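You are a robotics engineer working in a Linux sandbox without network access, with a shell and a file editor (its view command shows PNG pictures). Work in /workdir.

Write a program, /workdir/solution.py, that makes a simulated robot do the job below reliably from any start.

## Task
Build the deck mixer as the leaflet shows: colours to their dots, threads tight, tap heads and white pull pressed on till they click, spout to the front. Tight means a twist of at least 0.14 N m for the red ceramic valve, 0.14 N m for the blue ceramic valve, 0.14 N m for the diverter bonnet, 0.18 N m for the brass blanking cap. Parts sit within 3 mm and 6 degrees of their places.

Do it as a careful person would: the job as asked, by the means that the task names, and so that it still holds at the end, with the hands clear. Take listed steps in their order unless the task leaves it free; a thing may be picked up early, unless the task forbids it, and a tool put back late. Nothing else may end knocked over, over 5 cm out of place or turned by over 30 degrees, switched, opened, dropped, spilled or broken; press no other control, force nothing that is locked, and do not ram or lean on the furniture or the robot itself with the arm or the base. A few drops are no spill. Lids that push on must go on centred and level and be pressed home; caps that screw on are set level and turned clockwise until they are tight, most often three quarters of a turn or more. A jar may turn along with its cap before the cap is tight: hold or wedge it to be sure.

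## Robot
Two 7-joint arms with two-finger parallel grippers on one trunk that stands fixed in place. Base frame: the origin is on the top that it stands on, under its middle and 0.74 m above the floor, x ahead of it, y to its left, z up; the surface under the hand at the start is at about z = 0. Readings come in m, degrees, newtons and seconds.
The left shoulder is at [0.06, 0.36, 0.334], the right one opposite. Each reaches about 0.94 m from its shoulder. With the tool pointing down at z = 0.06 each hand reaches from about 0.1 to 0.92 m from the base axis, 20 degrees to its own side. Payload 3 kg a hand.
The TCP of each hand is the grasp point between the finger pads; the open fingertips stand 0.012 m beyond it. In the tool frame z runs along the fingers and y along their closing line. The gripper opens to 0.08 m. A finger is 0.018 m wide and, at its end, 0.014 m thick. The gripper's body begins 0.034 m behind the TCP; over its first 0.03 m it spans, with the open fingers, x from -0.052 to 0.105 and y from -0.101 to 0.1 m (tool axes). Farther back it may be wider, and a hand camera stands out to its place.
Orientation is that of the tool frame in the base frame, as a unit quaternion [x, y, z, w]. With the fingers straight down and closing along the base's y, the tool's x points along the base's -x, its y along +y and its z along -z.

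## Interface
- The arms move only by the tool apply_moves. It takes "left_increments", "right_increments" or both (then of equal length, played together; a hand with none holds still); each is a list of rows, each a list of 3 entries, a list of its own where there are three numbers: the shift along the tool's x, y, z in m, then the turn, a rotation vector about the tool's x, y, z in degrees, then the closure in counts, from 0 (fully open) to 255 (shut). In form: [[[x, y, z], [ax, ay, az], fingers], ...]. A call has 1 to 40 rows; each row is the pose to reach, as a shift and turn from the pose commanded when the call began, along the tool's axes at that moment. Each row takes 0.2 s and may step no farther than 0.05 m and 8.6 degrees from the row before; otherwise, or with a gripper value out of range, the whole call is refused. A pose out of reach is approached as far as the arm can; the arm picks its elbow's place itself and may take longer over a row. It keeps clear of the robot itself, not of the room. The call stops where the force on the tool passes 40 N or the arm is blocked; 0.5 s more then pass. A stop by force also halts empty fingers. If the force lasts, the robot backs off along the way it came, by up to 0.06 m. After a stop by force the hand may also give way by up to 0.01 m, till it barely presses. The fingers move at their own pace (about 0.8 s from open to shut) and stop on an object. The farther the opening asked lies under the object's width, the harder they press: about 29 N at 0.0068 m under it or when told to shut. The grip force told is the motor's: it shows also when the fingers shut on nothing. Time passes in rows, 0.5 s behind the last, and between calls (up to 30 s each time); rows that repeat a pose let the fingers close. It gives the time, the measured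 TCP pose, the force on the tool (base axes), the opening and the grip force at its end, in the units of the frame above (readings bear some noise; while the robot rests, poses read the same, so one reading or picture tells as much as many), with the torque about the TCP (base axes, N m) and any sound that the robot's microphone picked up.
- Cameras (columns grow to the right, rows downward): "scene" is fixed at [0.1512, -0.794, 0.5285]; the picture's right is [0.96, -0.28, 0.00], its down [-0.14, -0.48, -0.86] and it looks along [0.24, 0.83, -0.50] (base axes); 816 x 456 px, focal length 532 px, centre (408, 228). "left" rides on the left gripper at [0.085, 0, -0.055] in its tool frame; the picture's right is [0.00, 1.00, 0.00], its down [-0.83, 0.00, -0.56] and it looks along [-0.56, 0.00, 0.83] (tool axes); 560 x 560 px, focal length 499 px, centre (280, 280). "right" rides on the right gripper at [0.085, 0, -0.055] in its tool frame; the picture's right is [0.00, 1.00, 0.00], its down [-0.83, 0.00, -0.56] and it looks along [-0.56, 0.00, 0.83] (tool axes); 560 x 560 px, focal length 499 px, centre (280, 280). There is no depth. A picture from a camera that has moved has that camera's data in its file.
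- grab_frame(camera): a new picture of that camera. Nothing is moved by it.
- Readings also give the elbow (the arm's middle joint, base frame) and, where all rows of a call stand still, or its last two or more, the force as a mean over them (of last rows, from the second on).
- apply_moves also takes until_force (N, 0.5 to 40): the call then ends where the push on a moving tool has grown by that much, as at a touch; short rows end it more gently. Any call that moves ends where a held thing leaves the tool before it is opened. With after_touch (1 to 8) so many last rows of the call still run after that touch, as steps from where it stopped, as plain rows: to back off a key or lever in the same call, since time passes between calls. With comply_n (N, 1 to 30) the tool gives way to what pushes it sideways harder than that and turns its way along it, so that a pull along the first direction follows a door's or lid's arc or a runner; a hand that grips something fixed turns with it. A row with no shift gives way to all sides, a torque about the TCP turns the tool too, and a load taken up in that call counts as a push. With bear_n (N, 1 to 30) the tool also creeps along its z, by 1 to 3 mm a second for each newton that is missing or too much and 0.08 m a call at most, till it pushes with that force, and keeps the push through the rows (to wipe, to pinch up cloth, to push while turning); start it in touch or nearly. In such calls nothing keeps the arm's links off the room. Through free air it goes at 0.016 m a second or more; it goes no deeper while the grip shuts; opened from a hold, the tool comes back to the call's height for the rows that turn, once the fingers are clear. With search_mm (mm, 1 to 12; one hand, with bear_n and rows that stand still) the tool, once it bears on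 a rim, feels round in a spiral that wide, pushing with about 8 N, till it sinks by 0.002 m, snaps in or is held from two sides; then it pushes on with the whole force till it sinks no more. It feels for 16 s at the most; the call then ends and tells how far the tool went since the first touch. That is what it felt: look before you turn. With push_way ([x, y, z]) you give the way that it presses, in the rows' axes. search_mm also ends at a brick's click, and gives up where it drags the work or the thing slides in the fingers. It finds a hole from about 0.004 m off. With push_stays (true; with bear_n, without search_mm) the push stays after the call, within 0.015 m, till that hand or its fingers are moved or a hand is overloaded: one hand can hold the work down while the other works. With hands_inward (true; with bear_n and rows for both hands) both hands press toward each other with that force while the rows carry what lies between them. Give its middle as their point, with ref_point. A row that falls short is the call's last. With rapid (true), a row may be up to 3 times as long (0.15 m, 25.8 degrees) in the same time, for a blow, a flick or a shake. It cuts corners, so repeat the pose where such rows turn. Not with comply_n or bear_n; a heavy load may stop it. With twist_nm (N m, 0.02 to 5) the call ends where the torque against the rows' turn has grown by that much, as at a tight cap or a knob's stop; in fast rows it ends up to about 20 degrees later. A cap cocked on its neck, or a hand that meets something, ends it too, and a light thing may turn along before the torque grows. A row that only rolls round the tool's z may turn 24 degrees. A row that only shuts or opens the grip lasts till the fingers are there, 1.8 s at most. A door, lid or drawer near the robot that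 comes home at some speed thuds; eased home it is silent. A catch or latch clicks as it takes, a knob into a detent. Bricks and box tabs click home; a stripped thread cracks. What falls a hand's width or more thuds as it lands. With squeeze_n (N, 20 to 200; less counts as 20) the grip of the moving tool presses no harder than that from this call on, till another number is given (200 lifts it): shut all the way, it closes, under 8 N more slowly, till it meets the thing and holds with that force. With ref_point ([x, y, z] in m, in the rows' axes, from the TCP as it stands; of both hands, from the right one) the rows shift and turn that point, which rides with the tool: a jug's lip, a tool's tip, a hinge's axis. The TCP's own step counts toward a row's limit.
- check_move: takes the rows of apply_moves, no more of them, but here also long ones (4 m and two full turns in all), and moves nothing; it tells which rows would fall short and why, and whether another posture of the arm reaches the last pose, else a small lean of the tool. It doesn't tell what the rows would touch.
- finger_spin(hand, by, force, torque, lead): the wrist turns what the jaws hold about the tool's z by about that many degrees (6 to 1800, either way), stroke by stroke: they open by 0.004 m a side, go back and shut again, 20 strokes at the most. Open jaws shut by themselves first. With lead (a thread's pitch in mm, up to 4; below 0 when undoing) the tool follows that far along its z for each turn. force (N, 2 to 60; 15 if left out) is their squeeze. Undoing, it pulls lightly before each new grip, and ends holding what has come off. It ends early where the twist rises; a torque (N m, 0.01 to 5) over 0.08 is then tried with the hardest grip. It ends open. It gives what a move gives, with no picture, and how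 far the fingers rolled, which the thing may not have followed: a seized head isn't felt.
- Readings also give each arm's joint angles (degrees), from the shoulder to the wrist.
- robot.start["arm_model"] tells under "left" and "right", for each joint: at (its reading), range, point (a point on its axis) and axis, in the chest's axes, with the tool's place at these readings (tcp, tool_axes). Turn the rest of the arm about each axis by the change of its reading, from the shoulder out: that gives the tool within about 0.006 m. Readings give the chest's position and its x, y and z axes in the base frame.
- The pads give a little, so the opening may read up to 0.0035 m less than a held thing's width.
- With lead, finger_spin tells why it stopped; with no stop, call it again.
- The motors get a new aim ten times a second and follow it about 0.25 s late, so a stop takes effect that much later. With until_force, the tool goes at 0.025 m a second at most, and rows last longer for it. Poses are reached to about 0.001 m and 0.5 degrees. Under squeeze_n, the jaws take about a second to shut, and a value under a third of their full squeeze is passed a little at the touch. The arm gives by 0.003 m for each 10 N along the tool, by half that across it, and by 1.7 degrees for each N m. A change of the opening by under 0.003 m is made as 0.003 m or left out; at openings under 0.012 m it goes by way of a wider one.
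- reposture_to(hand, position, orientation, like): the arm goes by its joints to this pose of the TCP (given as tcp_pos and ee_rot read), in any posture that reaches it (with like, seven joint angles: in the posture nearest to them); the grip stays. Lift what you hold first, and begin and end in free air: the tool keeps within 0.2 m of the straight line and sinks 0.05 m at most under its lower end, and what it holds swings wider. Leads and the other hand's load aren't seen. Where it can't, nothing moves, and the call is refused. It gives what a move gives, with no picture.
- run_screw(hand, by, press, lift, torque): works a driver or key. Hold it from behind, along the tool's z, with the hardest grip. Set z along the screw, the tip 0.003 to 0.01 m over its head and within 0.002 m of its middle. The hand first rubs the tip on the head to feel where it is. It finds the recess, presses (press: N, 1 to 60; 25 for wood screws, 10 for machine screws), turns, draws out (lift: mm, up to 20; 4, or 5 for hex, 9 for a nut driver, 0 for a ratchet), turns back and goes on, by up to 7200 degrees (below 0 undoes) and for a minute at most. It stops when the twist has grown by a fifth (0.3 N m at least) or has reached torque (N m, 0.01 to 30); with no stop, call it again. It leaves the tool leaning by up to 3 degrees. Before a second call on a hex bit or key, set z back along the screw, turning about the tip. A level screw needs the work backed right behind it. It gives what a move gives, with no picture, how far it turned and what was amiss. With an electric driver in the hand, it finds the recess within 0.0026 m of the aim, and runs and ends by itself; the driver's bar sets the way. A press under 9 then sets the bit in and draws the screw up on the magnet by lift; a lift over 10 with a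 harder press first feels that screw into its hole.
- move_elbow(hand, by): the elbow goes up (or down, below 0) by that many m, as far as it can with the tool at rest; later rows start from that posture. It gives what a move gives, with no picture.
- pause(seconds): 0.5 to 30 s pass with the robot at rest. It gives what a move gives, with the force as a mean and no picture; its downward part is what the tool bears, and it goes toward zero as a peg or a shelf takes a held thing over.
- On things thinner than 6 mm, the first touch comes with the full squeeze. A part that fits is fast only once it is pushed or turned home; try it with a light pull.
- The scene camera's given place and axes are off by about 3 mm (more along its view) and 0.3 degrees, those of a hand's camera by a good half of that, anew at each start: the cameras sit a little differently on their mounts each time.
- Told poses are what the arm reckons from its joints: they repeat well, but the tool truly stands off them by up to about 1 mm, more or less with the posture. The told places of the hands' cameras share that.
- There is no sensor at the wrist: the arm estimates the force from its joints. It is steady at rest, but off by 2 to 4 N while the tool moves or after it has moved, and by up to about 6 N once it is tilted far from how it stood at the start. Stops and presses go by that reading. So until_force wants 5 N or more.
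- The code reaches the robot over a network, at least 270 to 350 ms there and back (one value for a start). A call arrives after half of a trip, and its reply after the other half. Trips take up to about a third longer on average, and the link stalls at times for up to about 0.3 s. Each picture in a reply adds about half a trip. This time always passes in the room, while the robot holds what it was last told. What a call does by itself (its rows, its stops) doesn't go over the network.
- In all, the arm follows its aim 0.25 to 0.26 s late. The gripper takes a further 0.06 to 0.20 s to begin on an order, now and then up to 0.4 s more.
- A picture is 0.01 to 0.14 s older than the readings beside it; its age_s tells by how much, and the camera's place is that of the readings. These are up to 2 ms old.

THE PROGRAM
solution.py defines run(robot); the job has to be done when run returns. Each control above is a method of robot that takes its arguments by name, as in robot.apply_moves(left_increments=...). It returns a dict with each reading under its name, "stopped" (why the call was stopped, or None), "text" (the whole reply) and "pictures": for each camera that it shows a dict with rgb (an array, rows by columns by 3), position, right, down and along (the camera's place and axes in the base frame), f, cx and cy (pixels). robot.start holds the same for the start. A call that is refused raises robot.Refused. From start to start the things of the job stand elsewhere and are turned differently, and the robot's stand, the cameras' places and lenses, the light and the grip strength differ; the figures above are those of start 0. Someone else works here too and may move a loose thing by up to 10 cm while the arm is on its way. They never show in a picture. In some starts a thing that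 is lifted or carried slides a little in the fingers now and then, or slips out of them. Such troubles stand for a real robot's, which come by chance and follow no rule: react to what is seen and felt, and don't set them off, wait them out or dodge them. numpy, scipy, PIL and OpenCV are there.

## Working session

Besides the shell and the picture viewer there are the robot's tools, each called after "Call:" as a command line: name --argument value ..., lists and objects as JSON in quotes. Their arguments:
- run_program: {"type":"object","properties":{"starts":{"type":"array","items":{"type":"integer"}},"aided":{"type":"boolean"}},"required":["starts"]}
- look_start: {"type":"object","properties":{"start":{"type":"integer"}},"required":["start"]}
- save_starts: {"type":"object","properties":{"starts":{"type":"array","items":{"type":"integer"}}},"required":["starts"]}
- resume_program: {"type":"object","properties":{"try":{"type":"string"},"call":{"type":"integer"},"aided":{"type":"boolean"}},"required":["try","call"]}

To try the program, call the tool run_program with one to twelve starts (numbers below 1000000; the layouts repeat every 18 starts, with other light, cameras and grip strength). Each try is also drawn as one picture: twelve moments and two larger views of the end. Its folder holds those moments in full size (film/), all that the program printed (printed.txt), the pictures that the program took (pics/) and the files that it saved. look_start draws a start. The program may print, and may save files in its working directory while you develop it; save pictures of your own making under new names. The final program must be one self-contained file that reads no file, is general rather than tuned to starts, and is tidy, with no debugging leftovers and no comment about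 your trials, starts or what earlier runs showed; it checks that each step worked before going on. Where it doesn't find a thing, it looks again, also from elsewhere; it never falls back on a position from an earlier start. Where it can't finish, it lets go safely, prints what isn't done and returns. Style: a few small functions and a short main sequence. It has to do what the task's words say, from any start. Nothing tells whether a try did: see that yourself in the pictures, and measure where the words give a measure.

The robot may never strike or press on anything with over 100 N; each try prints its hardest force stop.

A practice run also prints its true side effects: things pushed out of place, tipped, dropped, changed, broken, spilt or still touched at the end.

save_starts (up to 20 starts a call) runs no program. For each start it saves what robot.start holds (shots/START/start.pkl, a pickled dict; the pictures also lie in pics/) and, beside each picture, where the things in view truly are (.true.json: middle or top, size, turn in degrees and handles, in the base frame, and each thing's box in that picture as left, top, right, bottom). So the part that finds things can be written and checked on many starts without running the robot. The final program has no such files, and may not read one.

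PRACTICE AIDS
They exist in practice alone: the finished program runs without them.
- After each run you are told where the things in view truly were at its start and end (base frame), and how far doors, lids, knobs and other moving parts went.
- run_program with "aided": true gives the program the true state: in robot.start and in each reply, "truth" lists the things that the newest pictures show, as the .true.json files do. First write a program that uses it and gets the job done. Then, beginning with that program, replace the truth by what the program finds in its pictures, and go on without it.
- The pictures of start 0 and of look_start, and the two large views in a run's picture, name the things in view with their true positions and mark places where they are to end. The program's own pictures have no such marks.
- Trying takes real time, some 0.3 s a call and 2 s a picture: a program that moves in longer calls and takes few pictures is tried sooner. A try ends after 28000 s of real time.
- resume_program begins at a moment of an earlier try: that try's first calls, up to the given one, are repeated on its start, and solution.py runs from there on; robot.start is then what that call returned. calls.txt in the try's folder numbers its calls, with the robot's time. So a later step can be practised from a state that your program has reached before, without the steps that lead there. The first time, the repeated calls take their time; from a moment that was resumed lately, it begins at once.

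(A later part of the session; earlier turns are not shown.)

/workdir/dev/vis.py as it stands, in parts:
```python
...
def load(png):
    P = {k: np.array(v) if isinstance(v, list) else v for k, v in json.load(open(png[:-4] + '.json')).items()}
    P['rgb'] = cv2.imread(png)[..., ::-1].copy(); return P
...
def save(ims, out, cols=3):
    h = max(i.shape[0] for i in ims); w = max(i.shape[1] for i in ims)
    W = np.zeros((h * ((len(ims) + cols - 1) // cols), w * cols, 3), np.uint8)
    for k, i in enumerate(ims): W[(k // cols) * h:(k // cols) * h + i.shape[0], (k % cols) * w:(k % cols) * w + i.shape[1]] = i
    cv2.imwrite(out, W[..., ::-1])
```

```bash
cd /workdir; mkdir -p src; cat > src/a_geom.py <<'E'
import cv2
import numpy as np
from scipy.ndimage import map_coordinates
from scipy.spatial import cKDTree
from scipy.spatial.transform import Rotation

MM = 0.001
UP = np.array([0.0, 0.0, 1.0])


class Trouble(Exception):
    """A step did not work out; the caller may look again and retry."""


# ------------------------------------------------------------------ geometry

def unit(v):
    return v / (np.linalg.norm(v, axis=-1, keepdims=True) + 1e-12)


def turn(axis, degrees):
    return Rotation.from_rotvec(unit(np.array(axis, float)) * degrees, degrees=True).as_matrix()


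def angle(a, b):
    return np.degrees(np.arccos(np.clip(unit(a) @ unit(b), -1, 1)))


def heading(v):
    return np.degrees(np.arctan2(v[1], v[0]))


def tool(yaw, pitch=0.0):
    """Tool axes with the fingers down; the camera looks toward yaw, and pitch swings the fingers that way."""
    return turn(UP, yaw) @ turn([0, 1, 0], -pitch) @ np.diag([-1.0, 1.0, -1.0])


def frame(axis):
    """A rotation whose z is the given axis."""
    x = unit(np.cross([0.0, 1.0, 0.0] if abs(axis[1]) < 0.9 else [1.0, 0.0, 0.0], axis))
    return np.c_[x, np.cross(axis, x), axis]


def lattice(*ranges):
    return np.stack(np.meshgrid(*ranges, indexing='ij'), -1).reshape(-1, len(ranges))
E
cat > src/c_arm.py <<'E'


# ------------------------------------------------------------------ the arms

CAMERA_PLACE = np.array([0.085, 0.0, -0.055])
CAMERA_ALONG = np.array([-0.562, 0.0, 0.827])
FINGERTIP = 0.0115
# Boxes in the tool frame: centre and half size in mm, and their turn about the tool's y.
HAND_BOXES = [((0, 0, -52), (22, 103, 18), 0), ((0, 0, -90), (31, 105, 22), 0), ((0, 0, -135), (45, 98, 23), 0),
              ((-38, 0, -63), (16, 22, 19), 0), ((92, 0, -66), (14, 16, 14), -34), ((55, 0, -82), (30, 8, 8), -20)]
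EASY_POSTURE = np.array([15.0, 10.0, 0.0, 130.0, 0.0, 45.0, 0.0])
PARKED = np.array([-65.0, -45.0, 0.0, 150.0, 0.0, 75.0, 0.0])
JOINT_WEIGHT = np.array([1.0, 1.0, 0.8, 0.8, 0.5, 0.5, 0.3])


def hand_boxes(opening, load=()):
    side = opening / 2 / MM
    fingers = [((0, s * (side + y), z), half, 0) for s in (-1, 1)
               for y, z, half in ((7, 2.3, (9, 7, 9.2)), (14, -11, (10, 6, 4.5)), (18, -25, (10.5, 9, 9.5)))]
    boxes = HAND_BOXES + fingers + list(load)
    return [(np.array(c) * MM, np.array(h) * MM, turn([0, 1, 0], a)) for c, h, a in boxes]


def hand_clearance(p, R, boxes, points):
    """Least distance, up to 0.03 m, between the points and the hand at each of the poses p, R."""
    p, R = np.reshape(p, (-1, 3)), np.reshape(R, (-1, 3, 3))
    gap = np.full(len(p), 0.03)
    for i in range(len(p)):
        local = (points - p[i]) @ R[i]
        local = local[(np.abs(local[:, :2]).max(1) < 0.16) & (np.abs(local[:, 2]) < 0.19)]
        for centre, half, axes in boxes if len(local) else ():
            out = np.abs((local - centre) @ axes) - half
            out = out[(out[:, 0] < 0.03) & (out[:, 1] < 0.03) & (out[:, 2] < 0.03)]
            if len(out):
                gap[i] = min(gap[i], (np.linalg.norm(np.maximum(out, 0), axis=1) + np.minimum(out.max(1), 0)).min())
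    return gap


def hand_floor(p, R, boxes):
    """The lowest corner of every box of the hand, as (poses, boxes, 3)."""
    p, R = np.reshape(p, (-1, 1, 3)), np.reshape(R, (-1, 3, 3))
    corners = []
    for centre, half, axes in boxes:
        A = R @ axes
        corners.append(R @ centre - np.einsum('nij,nj->ni', A, half * np.where(A[:, 2] < 0, -1, 1)))
    return p + np.stack(corners, 1)


class Chain:
    """Kinematics of one arm, and spheres that cover it."""

    def __init__(self, model, chest):
        self.at = np.array(model['at'])
        self.low, self.high = np.array(model['range']).T
        self.point, self.axis = np.array(model['point']) + chest, unit(np.array(model['axis']))
        self.tcp, self.axes = np.array(model['tcp']) + chest, np.array(model['tool_axes']).T
        self.cross = np.array([np.cross(np.eye(3), a) for a in self.axis])
        shoulder, upper, elbow, wrist = self.point[[0, 2, 3, 4]]
        fore = self.axis[4] * np.sign(self.axis[4] @ (wrist - elbow))
        side = self.axis[5] * self.axis[0, 2]
        balls = [(0, shoulder + k * self.axis[1], 0.064) for k in (-0.065, 0, 0.065)]
        balls += [(0, shoulder - k * UP, r) for k, r in ((0.08, 0.066), (0.15, 0.064), (0.22, 0.075), (0.3, 0.1))]
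        balls += [(1, shoulder + k * (upper - shoulder), 0.062) for k in (0.3, 0.55, 0.8)]
        balls += [(2, elbow + k * self.axis[3], 0.062) for k in (-0.05, 0.05)]
        balls += [(3, wrist - k * fore, 0.061) for k in (0.31, 0.23)]
        balls += [(4, wrist - k * fore + s * side, r) for k, s, r in
                  ((0.17, 0.05, 0.052), (0.11, 0.08, 0.038), (0.06, 0.085, 0.042), (0, 0.07, 0.06), (0, 0, 0.058))]
        balls += [(6, self.tcp - k * self.axes[:, 2], 0.05) for k in (0.235, 0.18)]
        self.links = len(balls)
        balls += [(6, self.tcp + self.axes @ (0, y, z), 0.042) for y in (-0.07, 0, 0.07) for z in (-0.065, -0.12)]
        balls += [(6, self.tcp + self.axes @ c, r) for c, r in
                  (((0.092, 0, -0.066), 0.025), ((-0.04, 0, -0.062), 0.028), ((0, 0.03, -0.01), 0.03),
                   ((0, -0.03, -0.01), 0.03))]
        self.link, self.centre, self.radius = (np.array(column) for column in zip(*balls))

    def frames(self, q):
        q = np.radians(np.atleast_2d(q) - self.at)[:, :, None, None]
        R, t, Rs, ts = np.eye(3)[None], 0.0, [], []
        for i, K in enumerate(self.cross):
            Q = np.eye(3) + np.sin(q[:, i]) * K + (1 - np.cos(q[:, i])) * (K @ K)
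            t = t + (R @ (self.point[i] - Q @ self.point[i])[..., None])[..., 0]
            R = R @ Q
            Rs.append(R)
            ts.append(t)
        return np.stack(Rs, 1), np.stack(ts, 1)

    def pose(self, q):
        R, t = self.frames(q)
        return R[:, 6] @ self.tcp + t[:, 6], R[:, 6] @ self.axes

    def spheres(self, q):
        R, t = self.frames(q)
        return np.einsum('nkij,kj->nki', R[:, self.link], self.centre) + t[:, self.link]

    def solve(self, p, goal, q, rounds=30, margin=5):
        """Joint angles for a pose from each of the seeds q, and which of them reach it."""
        q = np.array(np.atleast_2d(q), float)
        for _ in range(rounds):
            R, t = self.frames(q)
            tcp = R[:, 6] @ self.tcp + t[:, 6]
            twist = Rotation.from_matrix(goal @ np.swapaxes(R[:, 6] @ self.axes, 1, 2)).as_rotvec()
            error = np.c_[p - tcp, 0.3 * twist]
            if np.abs(error).max() < 1e-4:
                break
            axes = np.einsum('nkij,kj->nki', R, self.axis)
            J = np.concatenate([np.cross(axes, tcp[:, None] - np.einsum('nkij,kj->nki', R, self.point) - t),
                                0.3 * axes], 2)
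            for _ in range(2):
                step = np.degrees(J @ np.linalg.solve(np.swapaxes(J, 1, 2) @ J + 2e-4 * np.eye(6), error[..., None]))
                step = step[..., 0]
                J = J * ~(((q <= self.low + margin) & (step < 0)) | ((q >= self.high - margin) & (step > 0)))[..., None]
            step *= np.minimum(1, 30 / (np.abs(step).max(1, keepdims=True) + 1e-9))
            q = np.clip(q + step, self.low + margin, self.high - margin)
        return q, np.linalg.norm(error, axis=1) < 0.001

    def strain(self, q):
        """How awkward the postures are: near the joints' ends, or far from an easy posture."""
        room = np.minimum(q - self.low, self.high - q)
        return (np.maximum(0, 22 - room) ** 2).sum(-1) / 6 + np.abs(q - EASY_POSTURE) @ [0, 0.1, 0.3, 0, 0.3, 0, 0.05]


class Arm:
    """One arm: its readings, planned travel by the joints, and straight moves of the tool."""

    def __init__(self, robot, hand, readings, room):
        self.robot, self.hand, self.readings, self.room = robot, hand, readings, room
        self.chain = Chain(readings['arm_model'][hand], np.array(readings['chest position']))
        self.random = np.random.default_rng(0)
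        self.other, self.grip, self.load = None, 0, ()

    def read(self, name):
        return np.array(self.readings[self.hand + '_' + name], float)

    @property
    def p(self):
        return self.read('tcp_pos')

    @property
    def R(self):
        return Rotation.from_quat(self.read('ee_rot')).as_matrix()

    @property
    def q(self):
        return self.read('joint angles')

    @property
    def opening(self):
        return float(self.read('width'))

    def call(self, control, **arguments):
        try:
            reply = getattr(self.robot, control)(**arguments)
        except self.robot.Refused as refusal:
            raise Trouble(f'{control} was refused: {refusal}')
        self.readings.update(reply)
        return reply

    def rows(self, rows, **options):
        """Plays rows of (shift, turn) in the tool's axes, and returns the first reply that tells of a stop."""
        for first in range(0, len(rows), 40):
            done = rows[first - 1] if first else (np.zeros(3), np.zeros(3))
            back = Rotation.from_rotvec(done[1], degrees=True).inv()
            part = [[back.apply(np.array(shift) - done[0]).tolist(),
                     (back * Rotation.from_rotvec(spin, degrees=True)).as_rotvec(degrees=True).tolist(), self.grip]
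                    for shift, spin in rows[first:first + 40]]
            reply = self.call('apply_moves', **{self.hand + '_increments': part}, **options)
            if reply['stopped']:
                break
        return reply

    def line(self, p, R=None, speed=0.15, spin=35.0):
        shift = self.R.T @ (p - self.p)
        twist = np.zeros(3) if R is None else Rotation.from_matrix(self.R.T @ R).as_rotvec(degrees=True)
        n = int(np.ceil(max(np.linalg.norm(shift) / speed, np.linalg.norm(twist) / spin, 0.2) * 5 - 1e-6))
        return [(shift * k / n, twist * k / n) for k in range(1, n + 1)]

    def move(self, p, R=None, speed=0.15, spin=35.0, settle=0, **options):
        rows = self.line(p, R, speed, spin)
        return self.rows(rows + rows[-1:] * settle, **options)

    def stay(self, count, **options):
        return self.rows([(np.zeros(3), np.zeros(3))] * count, **options)

    def set_opening(self, opening):
        self.grip = int(round(255 * np.clip(1 - opening / 0.08, 0, 1)))

    def reaches(self, p, R=None):
        shift, twist = self.line(p, R)[-1]
        rows = [[shift.tolist(), twist.tolist(), self.grip]]
        return 'fall short' not in self.robot.check_move(**{self.hand + '_increments': rows})['text']

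    def link_clearance(self, q, other):
        """Least gap of the links to the room and the table, and of the whole arm to itself and the other arm."""
        chain, n = self.chain, self.chain.links
        balls = chain.spheres(q)
        moving, near, far = (chain.link >= 2) & (np.arange(len(chain.link)) < n), chain.link <= 1, chain.link >= 4
        gaps = [self.room.tree.query(balls[:, moving], distance_upper_bound=0.15)[0] - chain.radius[moving],
                balls[:, moving, 2] - chain.radius[moving] - 0.01]
        for ours, centres, radii in ((far, balls[:, near], chain.radius[near]),
                                     (slice(n, None), balls[:, chain.link == 3], chain.radius[chain.link == 3]),
                                     (chain.link >= 1, self.other.chain.spheres(other), chain.radius + 0.01)):
            apart = np.linalg.norm(balls[:, ours, None] - centres[:, None], axis=-1)
            gaps.append((apart - chain.radius[ours, None] - radii).reshape(len(balls), -1))
        return np.concatenate(gaps, 1).min(1)

    def postures(self, poses, count=24):
        """Clear postures for the first pose from which the others follow in turn, as (cost, angles), best first."""
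        chain = self.chain
        seeds = EASY_POSTURE + self.random.uniform(-1, 1, (count, 7)) * [90, 60, 110, 35, 130, 50, 130]
        seeds[0], seeds[1] = self.q, EASY_POSTURE
        first = q = None
        for p, R in poses:
            last = q
            q, good = chain.solve(p, R, seeds if q is None else q)
            gap = self.link_clearance(q, PARKED)
            if first is None:
                first, cost = q, np.abs(q - self.q) @ JOINT_WEIGHT / 8
            else:
                good &= np.abs(q - last)[:, :6].max(1) < 50
            cost = cost + (chain.strain(q) + 2500 * np.maximum(0, 0.04 - gap)) / len(poses)
            good &= gap > 0.004
            first, q, cost = first[good], q[good], cost[good]
            if not good.any():
                return []
        return sorted(zip(cost, first), key=lambda pair: pair[0])

    def path_to(self, goal):
        """Postures from here to the goal between which straight joint moves are clear (two growing trees)."""
        boxes, other, points = hand_boxes(self.opening, self.load), self.other.q, self.room.points

        def clearance(q):
            p, R = self.chain.pose(q)
            lowest = hand_floor(p, R, boxes)[..., 2].min(1)
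            tall = points[points[:, 2] > lowest.min() - 0.03]
            return np.min([self.link_clearance(q, other) + 0.012, lowest - 0.006, hand_clearance(p, R, boxes, tall),
                           0.72 - p[:, 0], 0.8 - np.abs(p[:, 1])], 0)

        ends = np.array([self.q, goal])
        allowed = np.minimum(clearance(ends), 0.02) - 0.002

        def clear(a, b):
            q = np.linspace(a, b, int(np.abs(b - a).max() / 2.5) + 2)
            away = np.abs(q[:, None] - ends).max(2)
            return (clearance(q) >= np.minimum((allowed + away * 0.0004).min(1), 0.018)).all()

        trees, path = [[[ends[0]]], [[ends[1]]]], list(ends) if clear(*ends) else None
        for k in range(0 if path else 700):
            ours, theirs = trees[k % 2], trees[1 - k % 2]
            aim = EASY_POSTURE + self.random.uniform(-1, 1, 7) * [90, 60, 90, 40, 100, 60, 130] - [0, 30, 0, 10, 0, 0, 0]
            if k < 6:
                p, R = self.chain.pose(ends[k % 2])
                aim = self.chain.solve(p[0] + UP * 0.06 * (k // 2 + 1), R[0], ends[k % 2])[0][0]
            branch = min(ours, key=lambda b: np.abs(b[-1] - aim) @ JOINT_WEIGHT)
            new = branch[-1] + (aim - branch[-1]) * min(1, 40 / (np.abs(aim - branch[-1]).max() + 1e-9))
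            if not clear(branch[-1], new):
                continue
            ours.append(branch + [new])
            meet = min(theirs, key=lambda b: np.abs(b[-1] - new) @ JOINT_WEIGHT)
            if clear(new, meet[-1]):
                path = (ours[-1] + meet[::-1])[::1 if k % 2 == 0 else -1]
                break
        if path is None:
            raise Trouble('no clear way for the arm')
        short, i = [path[0]], 0
        while i < len(path) - 1:
            i = next(j for j in range(len(path) - 1, i, -1) if j == i + 1 or clear(path[i], path[j]))
            short.append(path[i])
        return short

    def travel(self, goal):
        """Goes by the joints to the goal posture, in hops short enough to keep to the planned way."""
        if np.abs(goal - self.q).max() < 1.5:
            return
        path = self.path_to(goal)
        for a, b in zip(path, path[1:]):
            for q in np.linspace(a, b, int(np.abs(b - a)[:6].max() / 55) + 2)[1:]:
                p, R = self.chain.pose(q)
                reply = self.call('reposture_to', hand=self.hand, position=p[0].tolist(), like=q.tolist(),
                                  orientation=Rotation.from_matrix(R[0]).as_quat().tolist())
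                if reply['stopped']:
                    raise Trouble(reply['stopped'])

    def go(self, goal):
        """Parks the other arm and travels."""
        self.other.travel(PARKED)
        self.travel(goal)
E
cat > dev/e5.py <<'E'

import pickle, time
class Room:
    def __init__(s): s.set({})
    def set(s, d):
        s.things = d
        s.points = np.concatenate([lattice(np.arange(-0.13, 0.075, 0.02), [-0.04, 0, 0.04], np.arange(0, 0.101, 0.02))] + list(d.values()))
        s.tree = cKDTree(s.points)
def truth_points(t):
    c = np.array(t['centre']); sx, sy, sz = t['size']
    if 'leaflet' in t['name']:
        g = lattice(np.linspace(0, 1, 25), np.linspace(-0.21, 0.21, 29))
        return c * [1, 1, 0] + np.c_[-0.0965 + 0.134 * g[:, 0], g[:, 1], 0.265 * g[:, 0]] @ turn(UP, t['yaw'] + 90).T
    g = lattice(*[np.linspace(-s / 2, s / 2, int(s / 0.008) + 2) for s in (sx, sy, sz)])
    if t['tilt'] > 45: g = g * [1.3, 1.3, 0.7]
    return c + g @ turn(UP, t['yaw']).T
def setup(robot):
    readings = dict(robot.start); room = Room()
    L, R = (Arm(robot, h, readings, room) for h in ('left', 'right'))
    L.other, R.other = R, L
    return L, R, room
def grab(arm, log, tag):
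    rep = arm.call('grab_frame', camera=arm.hand)
    P = rep['pictures'][arm.hand]
    log.append(dict(tag=tag, P=P, hand=arm.hand, p=arm.p, R=arm.R, opening=arm.opening, q={a.hand: a.q for a in (arm, arm.other)}, truth=rep.get('truth')))
    return rep
def run(robot):
    np.set_printoptions(precision=3, suppress=True, linewidth=200)
    L, R, room = setup(robot); log = []
    T = [t for t in robot.start['truth'] if 'yaw' in t and 'board' not in t['name']]
    room.set({i: truth_points(t) for i, t in enumerate(T)})
    for a in (L, R):
        a.move(a.p * [1, 1, 0] + UP * 0.37)
    def view(a, target, dist, yaws, pitch):
        best = []
        for yaw in yaws:
            Rt = tool(yaw, pitch); p = target - Rt @ (CAMERA_ALONG * dist + CAMERA_PLACE)
            best += a.postures([(p, Rt)])[:1]
        return min(best, key=lambda b: b[0]) if best else None
    for a, s in ((L, 1), (R, -1)):
        for x, y, yaws in ((0.40, 0.45, (0,)), (0.40, 0.2, (0,)), (0.40, -0.02, (0,)), (0.2, 0.05, (180,)), (0.2, 0.2, (-170,)), (0.26, 0.5, (170,))):
            t0 = time.process_time()
            b = view(a, np.array([x, y * s, 0]), 0.42, [s * k for k in yaws] , -28 if yaws[0] == 0 else -10)
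            print(a.hand, x, y, b, time.process_time() - t0)
            if b is None: continue
            try:
                a.go(b[1]); grab(a, log, 'survey')
            except Trouble as e: print(e)
            print('   ', a.q, a.readings['clock'], time.process_time() - t0)
    pickle.dump(log, open('log.pkl', 'wb'))
E
cat src/a_geom.py src/c_arm.py dev/e5.py > solution.py
```

```text
(no output)
```

Call:
run_program --starts '[3,12]' --aided true

```text
start 3: the program ran to its end; ended at 62 s after 39 calls; force stops 0; side effects: none; picture: runs/008_start3/film.png
truly, at the start (base frame, m): chrome mixer body middle [0.317, -0.195, 0.034], turned -90.0 degrees; black seat seal middle [0.22, -0.046, 0.011], turned -122.0 degrees; chrome shroud middle [0.095, -0.056, 0.019], turned 87.0 degrees; black seat seal middle [0.19, -0.576, 0.005], turned 2.0 degrees; chrome shroud middle [0.502, -0.509, 0.022], turned -84.0 degrees; diverter piston middle [0.465, -0.281, 0.028], turned -125.0 degrees; green check valve middle [0.388, -0.107, 0.018], turned 90.0 degrees; swivel spout middle [0.391, -0.5, 0.068], turned -90.0 degrees; red ceramic valve middle [0.319, -0.579, 0.013], turned 14.0 degrees; red tap head middle [0.33, 0.09, 0.019], turned -90.0 degrees; blue ceramic valve middle [0.267, 0.093, 0.019], turned 11.0 degrees; blue tap head middle [0.255, -0.515, 0.019], turned -90.0 degrees; diverter bonnet middle [0.507, 0.205, 0.008], turned 17.0 degrees; white diverter pull middle [0.415, 0.11, 0.015], turned -90.0 degrees; brass blanking cap middle [0.415, -0.415, 0.017], turned -90.0 degrees; mixer leaflet middle [0.61, -0.202, 0.133], turned -90.0 degrees
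truly, at the end (base frame, m): chrome mixer body middle [0.317, -0.195, 0.034], turned -90.0 degrees; black seat seal middle [0.22, -0.046, 0.011], turned -122.0 degrees; chrome shroud middle [0.095, -0.056, 0.019], turned 87.0 degrees; black seat seal middle [0.19, -0.576, 0.005], turned 2.0 degrees; chrome shroud middle [0.502, -0.509, 0.022], turned -84.0 degrees; diverter piston middle [0.465, -0.281, 0.028], turned -125.0 degrees; green check valve middle [0.388, -0.107, 0.018], turned 90.0 degrees; swivel spout middle [0.391, -0.5, 0.068], turned -90.0 degrees; red ceramic valve middle [0.319, -0.579, 0.013], turned 14.0 degrees; red tap head middle [0.33, 0.09, 0.019], turned -90.0 degrees; blue ceramic valve middle [0.267, 0.093, 0.019], turned 11.0 degrees; blue tap head middle [0.255, -0.515, 0.019], turned -90.0 degrees; diverter bonnet middle [0.507, 0.205, 0.008], turned 17.0 degrees; white diverter pull middle [0.415, 0.11, 0.015], turned -90.0 degrees; brass blanking cap middle [0.415, -0.415, 0.017], turned -90.0 degrees; green parts board middle [0.345, -0.195, 0.015], turned -90.0 degrees
  -7.818])) 0.015337501000000031
    [  0.  -15.8 -10.7 133.6  -7.4  89.7  -7.7] 7.7 0.03452856500000001
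left 0.4 0.2 (np.float64(12.862246989122802), array([ 17.929, -12.329,   1.955, 130.562,   9.542,  88.379,  17.205])) 0.013639229999999947
    [ 16.8 -12.4   3.  130.6   9.8  88.1  17.1] 11.5 0.031904323999999984
left 0.4 -0.02 (np.float64(18.611039606414725), array([ 44.227,   6.779,  -3.449, 109.025,  18.277,  86.367,  35.955])) 0.013288350000000004
    [ 42.6   6.6  -1.8 109.3  18.1  86.   36.1] 15.7 0.03160880500000002
left 0.2 0.05 (np.float64(33.960737263394044), array([  49.623,  -29.815,    5.639,  152.558,   -6.835,   51.519, -121.352])) 0.014097000999999998
    [  50.3  -29.9    4.9  152.6   -7.2   51.6 -121.1] 22.7 0.03627612800000002
left 0.2 0.2 (np.float64(78.20062342536109), array([  44.956,  -58.575,   -9.59 ,  169.   ,  -17.641,   63.65 , -123.442])) 0.014031660000000001
    [  45.1  -58.7   -9.9  169.1  -17.8   63.6 -123.5] 26.1 0.034553946
left 0.26 0.5 (np.float64(67.41311975810353), array([  14.344,  -58.033,  -38.601,  162.689,  -32.454,   62.121, -187.444])) 0.016208893000000002
    [  14.8  -58.2  -38.9  162.5  -32.8   62.4 -186.9] 30.2 0.036278168
right 0.4 0.45 (np.float64(22.86171687570286), array([-35.458, -16.958,  22.272, 133.781,  -0.912,  89.076, -15.364])) 0.014551951999999979
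    [-34.6 -16.9  21.3 133.8  -1.1  89.1 -15.3] 39.7 0.04120540199999995
right 0.4 0.2 (np.float64(17.85940525809705), array([ 17.924, -12.333,   1.948, 130.576,   9.533,  88.381,  17.196])) 0.014667950999999957
    [ 17.6 -12.4   2.2 130.6   9.6  88.4  17.1] 44.0 0.035236088
right 0.4 -0.02 (np.float64(18.460986746449525), array([ 44.227,   6.769,  -3.457, 109.046,  18.275,  86.371,  35.945])) 0.014983252000000058
    [ 44.6   6.6  -3.8 109.3  18.2  86.2  36. ] 47.4 0.034537356000000075
right 0.2 0.05 (np.float64(33.93934711367237), array([  49.658,  -29.854,    5.592,  152.596,   -6.862,   51.534, -121.343])) 0.013828840999999925
    [  50.3  -29.9    5.   152.6   -7.    51.4 -121.2] 54.3 0.03572493700000001
right 0.2 0.2 (np.float64(78.50217017186793), array([  45.354,  -58.671,  -10.007,  169.   ,  -18.057,   63.791, -123.124])) 0.013274039999999987
    [  45.5  -58.8  -10.3  169.   -18.2   63.9 -123.3] 57.7 0.032077204000000026
right 0.26 0.5 (np.float64(67.38819413579687), array([  14.324,  -58.011,  -38.608,  162.675,  -32.451,   62.121, -187.473])) 0.013652539999999935
    [  14.6  -58.3  -39.   162.8  -32.8   62.1 -187.4] 61.8 0.033645335

start 12: the program ran to its end; ended at 35 s after 26 calls; force stops 7, the hardest at 109 N; side effects: none; picture: runs/008_start12/film.png
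truly, at the start (base frame, m): chrome mixer body middle [0.266, -0.045, 0.034], turned -90.0 degrees; black seat seal middle [0.164, 0.127, 0.011], turned -123.0 degrees; chrome shroud middle [0.227, 0.14, 0.025], turned 36.0 degrees; black seat seal middle [0.205, -0.23, 0.011], turned -90.0 degrees; chrome shroud middle [0.28, -0.245, 0.025], turned -90.0 degrees; diverter piston middle [0.431, -0.173, 0.028], turned -25.0 degrees; green check valve middle [0.31, 0.114, 0.018], turned 18.0 degrees; swivel spout middle [0.341, -0.35, 0.068], turned -90.0 degrees; red ceramic valve middle [0.205, -0.295, 0.029], turned -90.0 degrees; red tap head middle [0.28, 0.24, 0.019], turned -90.0 degrees; blue ceramic valve middle [0.195, 0.297, 0.019], turned -124.0 degrees; blue tap head middle [0.205, -0.365, 0.019], turned -90.0 degrees; diverter bonnet middle [0.283, 0.372, 0.008], turned -142.0 degrees; white diverter pull middle [0.365, 0.26, 0.015], turned -90.0 degrees; brass blanking cap middle [0.401, -0.064, 0.017], turned -158.0 degrees; mixer leaflet middle [0.56, -0.045, 0.133], turned -90.0 degrees
truly, at the end (base frame, m): chrome mixer body middle [0.266, -0.045, 0.034], turned -90.0 degrees; black seat seal middle [0.164, 0.127, 0.011], turned -123.0 degrees; chrome shroud middle [0.227, 0.14, 0.025], turned 36.0 degrees; black seat seal middle [0.205, -0.23, 0.011], turned -90.0 degrees; chrome shroud middle [0.28, -0.245, 0.025], turned -90.0 degrees; diverter piston middle [0.431, -0.173, 0.028], turned -25.0 degrees; green check valve middle [0.31, 0.114, 0.018], turned 18.0 degrees; swivel spout middle [0.341, -0.35, 0.068], turned -90.0 degrees; red ceramic valve middle [0.205, -0.295, 0.029], turned -90.0 degrees; red tap head middle [0.28,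 0.24, 0.019], turned -90.0 degrees; blue ceramic valve middle [0.195, 0.297, 0.019], turned -124.0 degrees; blue tap head middle [0.205, -0.365, 0.019], turned -90.0 degrees; diverter bonnet middle [0.283, 0.372, 0.008], turned -142.0 degrees; white diverter pull middle [0.365, 0.26, 0.015], turned -90.0 degrees; brass blanking cap middle [0.401, -0.064, 0.017], turned -158.0 degrees
91,  152.623,   -6.851,   51.513, -121.358])) 0.013860990000000017
stopped (right hand): the force on the tool passed its limit at 50 N (the readings are from after the stop); the commanded pose is now the measured one
    [ -5.7 -14.8  -0.2 129.3  -0.1  65.6  -5.9] 7.5 0.01791942299999999
left 0.2 0.2 (np.float64(92.32986597513059), array([  45.664,  -58.726,  -10.341,  169.   ,  -18.373,   63.868, -122.879])) 0.015173990999999998
stopped (right hand): the force on the tool passed its limit at 60 N (the readings are from after the stop); the commanded pose is now the measured one
    [ -5.7 -14.8  -0.2 129.3  -0.1  65.5  -5.9] 8.7 0.019835033999999974
left 0.26 0.5 (np.float64(80.44771619266825), array([  12.801,  -57.075,  -37.337,  162.846,  -30.936,   61.292, -188.736])) 0.013657409999999981
stopped (right hand): the force on the tool passed its limit at 56 N (the readings are from after the stop); the commanded pose is now the measured one
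    [ -5.7 -14.7  -0.1 129.3   0.   65.5  -5.8] 9.9 0.018168713000000003
right 0.4 0.45 (np.float64(19.34073866666624), array([ -2.817, -15.752,  -8.135, 133.652,  -6.929,  89.649,  -8.347])) 0.013908150000000008
stopped (right hand): the force on the tool passed its limit at 54 N (the readings are from after the stop); the commanded pose is now the measured one
    [12.2  8.7  4.1 99.2 -3.1 75.8 12.9] 15.0 0.02389250799999998
right 0.4 0.2 (np.float64(14.973600983651172), array([ 17.935, -12.301,   1.96 , 130.55 ,   9.549,  88.369,  17.226])) 0.015868532999999962
    [ 18.  -12.5   2.  130.7   9.5  88.2  17.3] 17.9 0.03557228800000001
right 0.4 -0.02 (np.float64(18.407678146907816), array([ 44.23 ,   6.809,  -3.45 , 109.003,  18.282,  86.366,  35.968])) 0.014058191000000053
    [ 43.7   6.8  -2.8 109.   18.2  86.3  36.1] 21.2 0.032872405999999965
right 0.2 0.05 (np.float64(33.939508510941224), array([  56.417,  -29.617,   -0.998,  152.421,  -11.102,   52.016, -118.017])) 0.013794290999999959
    [  56.5  -29.6   -1.   152.5  -11.1   51.9 -117.9] 27.2 0.03596560900000001
right 0.2 0.2 (np.float64(78.27465491051844), array([  44.943,  -58.541,   -9.579,  169.   ,  -17.633,   63.625, -123.43 ])) 0.015181141000000009
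    [  44.7  -58.7   -9.3  169.1  -17.4   63.7 -123.5] 30.5 0.03501101800000006
right 0.26 0.5 (np.float64(67.46212156780919), array([  14.341,  -58.008,  -38.589,  162.695,  -32.441,   62.102, -187.425])) 0.014578770999999935
    [  14.7  -58.1  -38.9  162.6  -32.7   62.4 -187.2] 34.5 0.03451191599999992
```

```bash
cd /workdir; head -12 runs/008_start12/printed.txt | cut -c1-220; head -12 runs/008_start12/calls.txt; python3 - <<'E'
import pickle
for i in range(18):
    d=pickle.load(open(f'/workdir/shots/{i}/start.pkl','rb')); P=d['pictures']['scene']
    print(i,P['position'],P['along'].round(2),P['f'], d['left_elbow'], d['right_elbow'])
E
```

```text
left 0.4 0.45 (np.float64(8.802695881031276), array([ -8.593, -15.598,  -2.782, 133.678,  -5.925,  89.481,  -9.578])) 0.014065960000000044
stopped (right hand): the force on the tool passed its limit at 109 N (the readings are from after the stop); the commanded pose is now the measured one
    [ -5.8 -14.9  -0.2 129.4  -0.1  65.6  -6. ] 3.9 0.019130384
left 0.4 0.2 (np.float64(13.046383342946186), array([ 17.912, -12.326,   1.942, 130.578,   9.533,  88.371,  17.182])) 0.013569659999999983
stopped (right hand): the force on the tool passed its limit at 48 N (the readings are from after the stop); the commanded pose is now the measured one
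    [ -5.7 -14.8  -0.2 129.2   0.   65.6  -5.9] 5.1 0.017521483999999976
left 0.4 -0.02 (np.float64(23.930278893719098), array([ 44.225,   6.763,  -3.471, 109.062,  18.278,  86.362,  35.93 ])) 0.013737991000000005
stopped (right hand): the force on the tool passed its limit at 50 N (the readings are from after the stop); the commanded pose is now the measured one
    [ -5.7 -14.8  -0.2 129.3  -0.1  65.6  -5.9] 6.3 0.01764790300000002
left 0.2 0.05 (np.float64(31.195805171108717), array([  49.642,  -29.866,    5.591,  152.623,   -6.851,   51.513, -121.358])) 0.013860990000000017
stopped (right hand): the force on the tool passed its limit at 50 N (the readings are from after the stop); the commanded pose is now the measured one
    [ -5.7 -14.8  -0.2 129.3  -0.1  65.6  -5.9] 7.5 0.01791942299999999
1 0.9 s apply_moves
2 2.5 s apply_moves
3 3.9 s reposture_to
4 5.1 s reposture_to
5 6.3 s reposture_to
6 7.5 s reposture_to
7 8.7 s reposture_to
8 9.9 s reposture_to
9 11.8 s reposture_to
10 13.8 s reposture_to
11 15.0 s reposture_to
12 16.0 s reposture_to
0 [ 0.1512 -0.794   0.5285] [ 0.24  0.83 -0.5 ] 531.6 [0.1261, 0.3429, 0.653] [0.1449, -0.335, 0.6479]
1 [-0.2521 -1.2509  0.4461] [ 0.46  0.86 -0.23] 626.4 [0.0709, 0.3371, 0.6601] [0.0171, -0.349, 0.658]
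2 [0.0506 0.7466 0.4408] [ 0.46 -0.81 -0.36] 588.2 [0.168, 0.337, 0.6422] [0.01, -0.356, 0.657]
3 [ 0.0363 -0.0449  1.1076] [ 0.25 -0.11 -0.96] 609.4 [0.1938, 0.271, 0.618] [-0.015, -0.3311, 0.6511]
4 [-0.1017 -0.0166  0.8909] [ 0.41 -0.12 -0.91] 293.0 [0.1163, 0.3328, 0.655] [0.099, -0.3541, 0.6582]
5 [ 0.0677 -0.8405  0.5774] [ 0.36  0.79 -0.51] 513.4 [0.104, 0.3591, 0.6579] [0.181, -0.3119, 0.6341]
6 [-0.0973  0.0127  0.894 ] [ 0.46  0.09 -0.89] 357.9 [0.0651, 0.361, 0.6611] [0.1969, -0.284, 0.621]
7 [ 0.0825 -0.8813  0.4182] [ 0.34  0.87 -0.36] 557.2 [0.0371, 0.357, 0.6599] [0.1861, -0.3181, 0.632]
8 [ 0.0838 -0.9552  0.4949] [ 0.3   0.85 -0.44] 556.8 [0.184, 0.3059, 0.6308] [0.0192, -0.3579, 0.658]
9 [-0.1406 -1.016   0.4794] [ 0.51  0.76 -0.41] 575.0 [0.1981, 0.2389, 0.604] [-0.1271, -0.3863, 0.6]
10 [ 0.0963 -0.9899  0.5262] [ 0.16  0.87 -0.46] 558.7 [0.2261, 0.32, 0.6119] [-0.0041, -0.3569, 0.6541]
11 [0.1239 0.6084 0.5136] [ 0.33 -0.81 -0.48] 500.2 [0.1471, 0.312, 0.6451] [0.1, -0.358, 0.658]
12 [ 0.0385 -0.0106  1.0912] [ 0.17  0.   -0.99] 619.0 [0.0611, 0.36, 0.661] [0.2261, -0.306, 0.6099]
13 [-0.0865 -1.0545  0.5281] [ 0.37  0.81 -0.45] 572.9 [0.1459, 0.2838, 0.6401] [-0.064, -0.3482, 0.6362]
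14 [-0.0368 -0.0767  1.0519] [ 0.4   0.16 -0.9 ] 604.1 [0.002, 0.3469, 0.655] [0.1399, -0.289, 0.643]
15 [0.0669 0.0921 1.0649] [ 0.22 -0.14 -0.96] 536.3 [0.0999, 0.3349, 0.6571] [-0.0289, -0.3598, 0.6478]
16 [-0.3065 -1.3553  0.4834] [ 0.46  0.84 -0.28] 626.4 [0.1809, 0.26, 0.6212] [-0.0879, -0.3581, 0.625]
17 [0.0224 0.1337 1.0453] [ 0.28 -0.16 -0.95] 587.9 [0.1508, 0.335, 0.6471] [0.075, -0.3491, 0.66]
```

View /workdir/runs/008_start12/film.png

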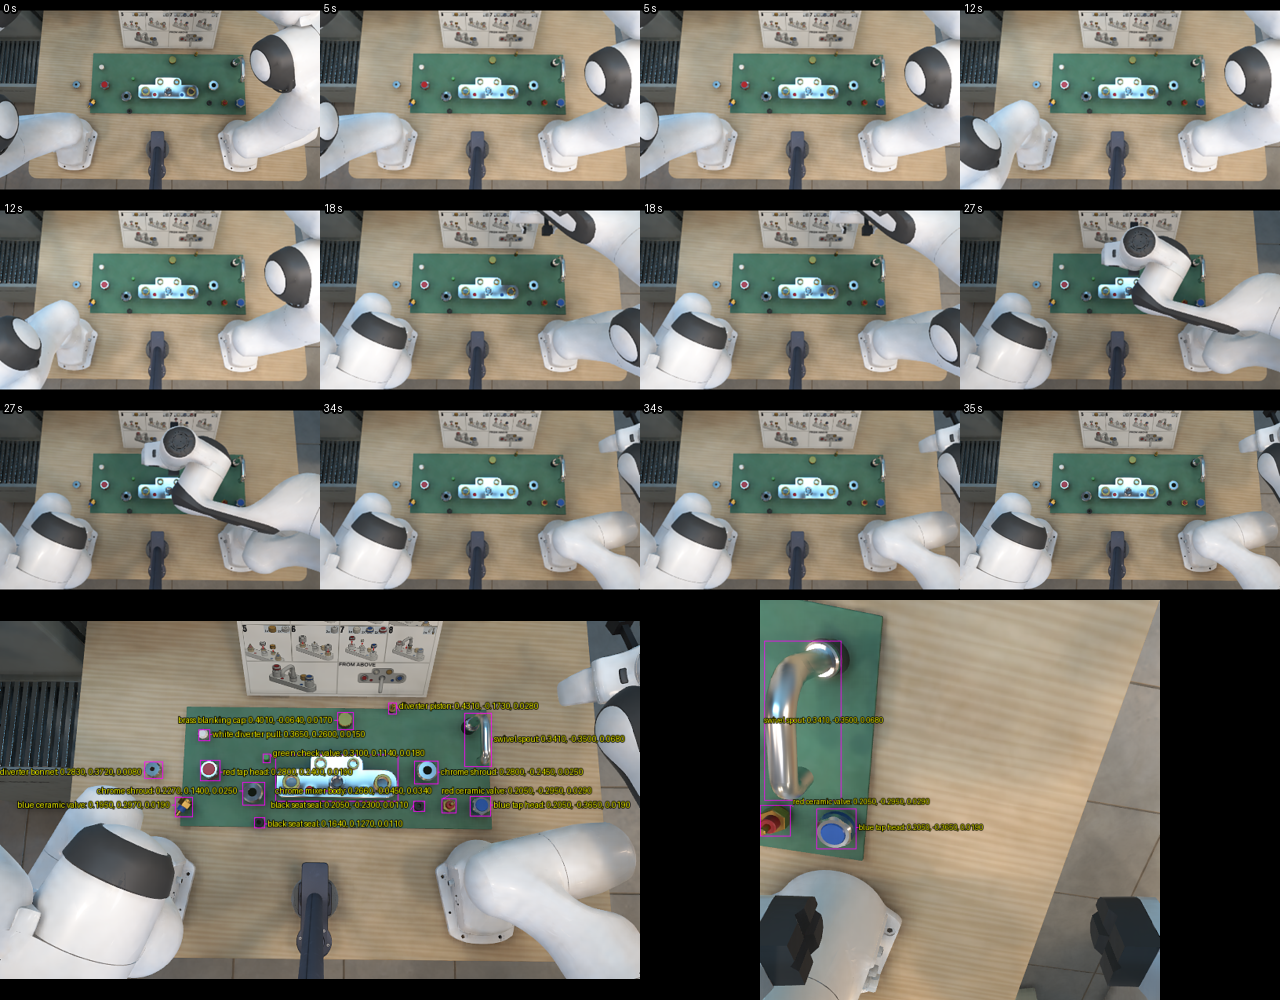

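```bash
cd /workdir; python3 - <<'E'
import sys; sys.path.insert(0,'dev')
from vis import *
L=pickle.load(open('runs/008_start3/log.pkl','rb'))
save([cv2.resize(l['P']['rgb'][::-1,::-1],(330,330),interpolation=cv2.INTER_AREA) for l in L],'/tmp/a.png',6)
print(len(L[0]['truth']), [t['name'] for t in L[0]['truth']])
print([t for l in L for t in l['truth'] if 'board' in t['name']][:1])
E
```

```text
15 ['chrome mixer body', 'black seat seal', 'chrome shroud', 'black seat seal', 'chrome shroud', 'diverter piston', 'green check valve', 'swivel spout', 'red ceramic valve', 'red tap head', 'blue ceramic valve', 'blue tap head', 'diverter bonnet', 'white diverter pull', 'brass blanking cap']
[{'name': 'green parts board', 'centre': [0.345, -0.195, 0.015], 'size': [0.7, 0.28, 0.03], 'yaw': -90.0, 'tilt': 0, 'foot_top_z': [0.0, 0.03]}]
```

View /tmp/a.png

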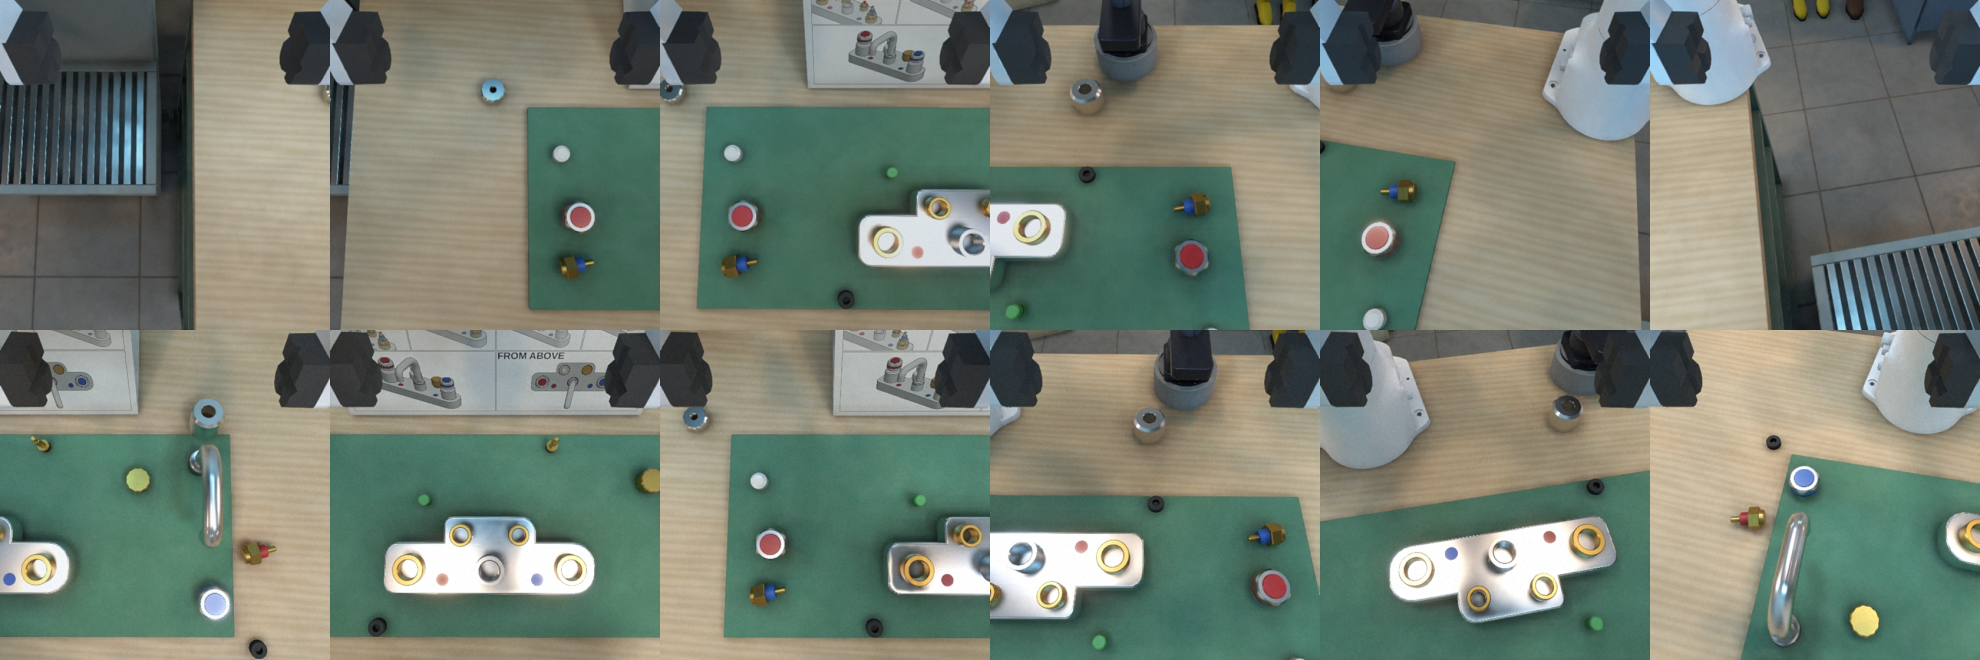

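```bash
cd /workdir; python3 - <<'E'
s=open('src/c_arm.py').read()
s=s.replace("""            lowest = hand_floor(p, R, boxes)[..., 2].min(1)
""","""            lowest, balls = hand_floor(p, R, boxes)[..., 2].min(1), self.chain.spheres(q)
""").replace("""0.72 - p[:, 0], 0.8 - np.abs(p[:, 1])], 0)""","""(REACH_LIMIT - np.abs(balls[..., :2]) - self.chain.radius[:, None]).min((1, 2))], 0)""")
s=s.replace("JOINT_WEIGHT =","REACH_LIMIT = np.array([0.68, 0.86])  # the arms keep over the bench: farthest x, and farthest y to either side\nJOINT_WEIGHT =")
open('src/c_arm.py','w').write(s)
s=open('dev/e5.py').read()
open('dev/aid.py','w').write(s[:s.index('def run(robot)')]+'''
def retract(L, R):
    for a in (L, R):
        a.move(a.p * [1, 1, 0] + UP * 0.36)
        a.move(np.r_[min(a.p[0], 0.46), a.p[1:]])
''')
E
cat > dev/e6.py <<'E'

# name: (radius mm, tcp height mm, socket (x, y), rim z, )
SP = {'black seat seal': (11, 17.5), 'ceramic valve': (15, 32), 'diverter piston': (8, 34), 'green check valve': (7.5, 27.5), 'diverter bonnet': (18, 15),
      'brass blanking cap': (17, 19), 'chrome shroud': (23, 33), 'tap head': (21, 22), 'white diverter pull': (11, 15.5), 'swivel spout': (10, 0)}
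def spec(n): return next(v for k, v in SP.items() if k in n)
class Job:
    def __init__(s, robot):
        np.set_printoptions(precision=4, suppress=True, linewidth=200)
        if 'arm_model' not in robot.start: robot.start['arm_model'] = pickle.load(open('/workdir/shots/%d/start.pkl' % START, 'rb'))['arm_model']
        s.L, s.R, s.room = setup(robot); s.log = []; s.robot = robot
        s.T = []
        s.update(pickle.load(open('/workdir/dev/t0.pkl', 'rb')) if not robot.start.get('truth') else robot.start['truth'])
    def update(s, truth):
        new = [t for t in truth if 'yaw' in t and 'board' not in t['name']]
        for t in new:
            same = [o for o in s.T if o['name'] == t['name']]
            if same and (len(same) == 2 or not ('seal' in t['name'] or 'shroud' in t['name'])):
                min(same, key=lambda o: np.linalg.norm(np.subtract(o['centre'], t['centre']))).update(t)
            elif not any(o['centre'] == t['centre'] for o in same): s.T.append(dict(t))
        s.obst()
    def obst(s, skip=None):
        d = {}
        for i, t in enumerate(s.T):
            if t is skip or t.get('held'): continue
            if 'body' in t['name']:
                g = lattice(np.arange(-0.032, 0.068, 0.006), np.arange(-0.135, 0.136, 0.006), [0.02, 0.036]); g = g[(g[:, 0] < 0.033) | (abs(g[:, 1]) < 0.06)]
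                a = np.linspace(0, 6.28, 20)
                for x, y, r, z in ((0, .1, .019, .052), (0, -.1, .019, .052), (0, 0, .018, .061), (.04, .035, .014, .055), (.04, -.035, .013, .055)):
                    g = np.r_[g, np.c_[x + r * np.cos(a), y + r * np.sin(a), z + 0 * a]]
                d[i] = s.site(0, 0) + g @ turn(UP, t['yaw'] + 90).T
            elif 'leaf' in t['name'] or 'spout' in t['name']: d[i] = truth_points(t)
            else:
                g = lattice(np.linspace(0, 6.28, 20), np.linspace(-.5, .5, 5)); r = t['size'][0] / 2
                d[i] = np.array(t['centre']) + np.c_[r * np.cos(g[:, 0]), r * np.sin(g[:, 0]), g[:, 1] * t['size'][2]]
        s.room.set(d)
    def site(s, x, y):
        b = s.get('body'); return np.array(b['centre']) * [1, 1, 0] + turn(UP, b['yaw'] + 90) @ [x - 0.0175, y, 0]
    def get(s, n, k=0): return sorted([t for t in s.T if n in t['name']], key=lambda t: t.get('done', 0))[k]
    def grab(s, a, tag):
        rep = grab(a, s.log, tag); s.update(rep['truth']); pickle.dump(s.log, open('log.pkl', 'wb'))
    def say(s, a, what, rep=None):
        extra = '' if rep is None else ' | '.join([str(rep['stopped'])] + [l for l in rep['text'].split('\n') if not l.startswith(('left_', 'right_', 'chest', 'clock', 'left j', 'right j', 'stopped'))])
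        print('  ', what, a.p, 'F', a.read('wrist_force'), 'Tz', a.read('ft_torque')[2], 'w', a.opening, 'g', a.read('gripper_force'), extra[:330])
    def plan(s, arms, p, opening, yaws, up=0.06, load=()):
        best = []
        for yaw in yaws:
            Rt = tool(yaw); gap = hand_clearance(p, Rt, hand_boxes(opening), s.room.points)[0]
            if gap < 0.001: continue
            for a in arms:
                for c, q in a.postures([(p + UP * up, Rt), (p, Rt)])[:1]:
                    best.append((c + 3000 * max(0, 0.012 - gap), a, q, Rt, gap))
        return min(best, key=lambda b: b[0])
    def pick(s, t, squeeze=30):
        r, h = spec(t['name']); op = 2 * r * MM + 0.014
        at = lambda: np.r_[t['centre'][:2], t['foot_top_z'][0] + h * MM]
        yaws = range(-180, 180, 15)
        if 'spout' in t['name']:
            at = lambda: np.r_[np.array(t['centre'][:2]) + [0.022, 0], 0.1255]; yaws = (0, 180)
        for k in range(3):
            s.obst(t); p = at()
            c, a, q, Rt, gap = s.plan((s.L, s.R), p, op, yaws)
            print('PICK', t['name'], a.hand, 'cost %.0f gap %.3f' % (c, gap), q.round(0), p)
            s.obst(); a.go(q); a.set_opening(op); a.move(p + UP * 0.06, Rt, settle=2); s.grab(a, 'hover ' + t['name'])
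            if np.linalg.norm(at() - p) < 0.002: break
        a.move(p + UP * 0.028, Rt); rep = a.move(p, Rt, speed=0.025, until_force=10)
        a.grip = 255; a.stay(3, squeeze_n=squeeze); s.say(a, 'grip', rep)
        rep = a.move(p + UP * 0.06, Rt, speed=0.06); s.say(a, 'lift', rep)
        t['held'] = 1; s.obst(); a.load = [((0, 0, 15), (r, r, h - 15 if h else 100), 0)]
        s.grab(a, 'lifted ' + t['name'])
        return a
    def above(s, a, t, xy, z, yaws=range(-90, 91, 15)):
        """z: height of the part's foot when seated"""
        p = s.site(*xy) + UP * (z + spec(t['name'])[1] * MM)
        c, _, q, Rt, gap = s.plan((a,), p, a.opening + 0.006, yaws, 0.05)
        print('  above cost %.0f gap %.3f' % (c, gap), q.round(0), p)
        a.go(q); a.move(p + UP * 0.05, Rt, settle=2); s.grab(a, 'above ' + t['name'])
        return s.site(*xy) + UP * p[2], Rt
    def down(s, a, p, Rt, start, force=8, speed=0.005):
        a.move(p + UP * start, Rt, speed=0.05, settle=2); s.say(a, 'pre'); s.grab(a, 'pre')
        rep = a.move(p, Rt, speed=speed, until_force=force); s.say(a, 'down', rep); return rep
    def release(s, a, t, extra=0.008, up=0.05):
        a.set_opening(a.opening + extra); a.stay(2); a.move(a.p + UP * up, speed=0.06); a.load = (); t['held'] = 0; t['done'] = 1
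        s.grab(a, 'after ' + t['name']); print('   ->', t['centre'], t['foot_top_z'], t['yaw'], t['tilt'])
    def screw(s, a, torque):
        for k in range(3):
            rep = a.call('finger_spin', hand=a.hand, by=1440, force=20, torque=torque, lead=1.5); s.say(a, 'spin', rep)
            if 'twist' in rep['text']: break
START = 10
def run(robot):
    j = Job(robot); retract(j.L, j.R)
    for y in (0.1, -0.1):
        t = j.get('seal'); a = j.pick(t); p, Rt = j.above(a, t, (0, y), 0.0465); j.down(a, p, Rt, 0.009); j.release(a, t)
    for n, y in (('red cer', 0.1), ('blue cer', -0.1)):
        t = j.get(n); a = j.pick(t); p, Rt = j.above(a, t, (0, y), 0.044); j.down(a, p, Rt, 0.012); j.screw(a, 0.2); j.release(a, t, 0.002)
    t = j.get('piston'); a = j.pick(t); p, Rt = j.above(a, t, (0.04, 0.035), 0.035); j.down(a, p, Rt, 0.025); j.release(a, t)
    t = j.get('check'); a = j.pick(t); p, Rt = j.above(a, t, (0.04, -0.035), 0.0405); j.down(a, p, Rt, 0.02); j.release(a, t)
E
cat src/a_geom.py src/c_arm.py dev/aid.py dev/e6.py > solution.py
```

```text
(no output)
```

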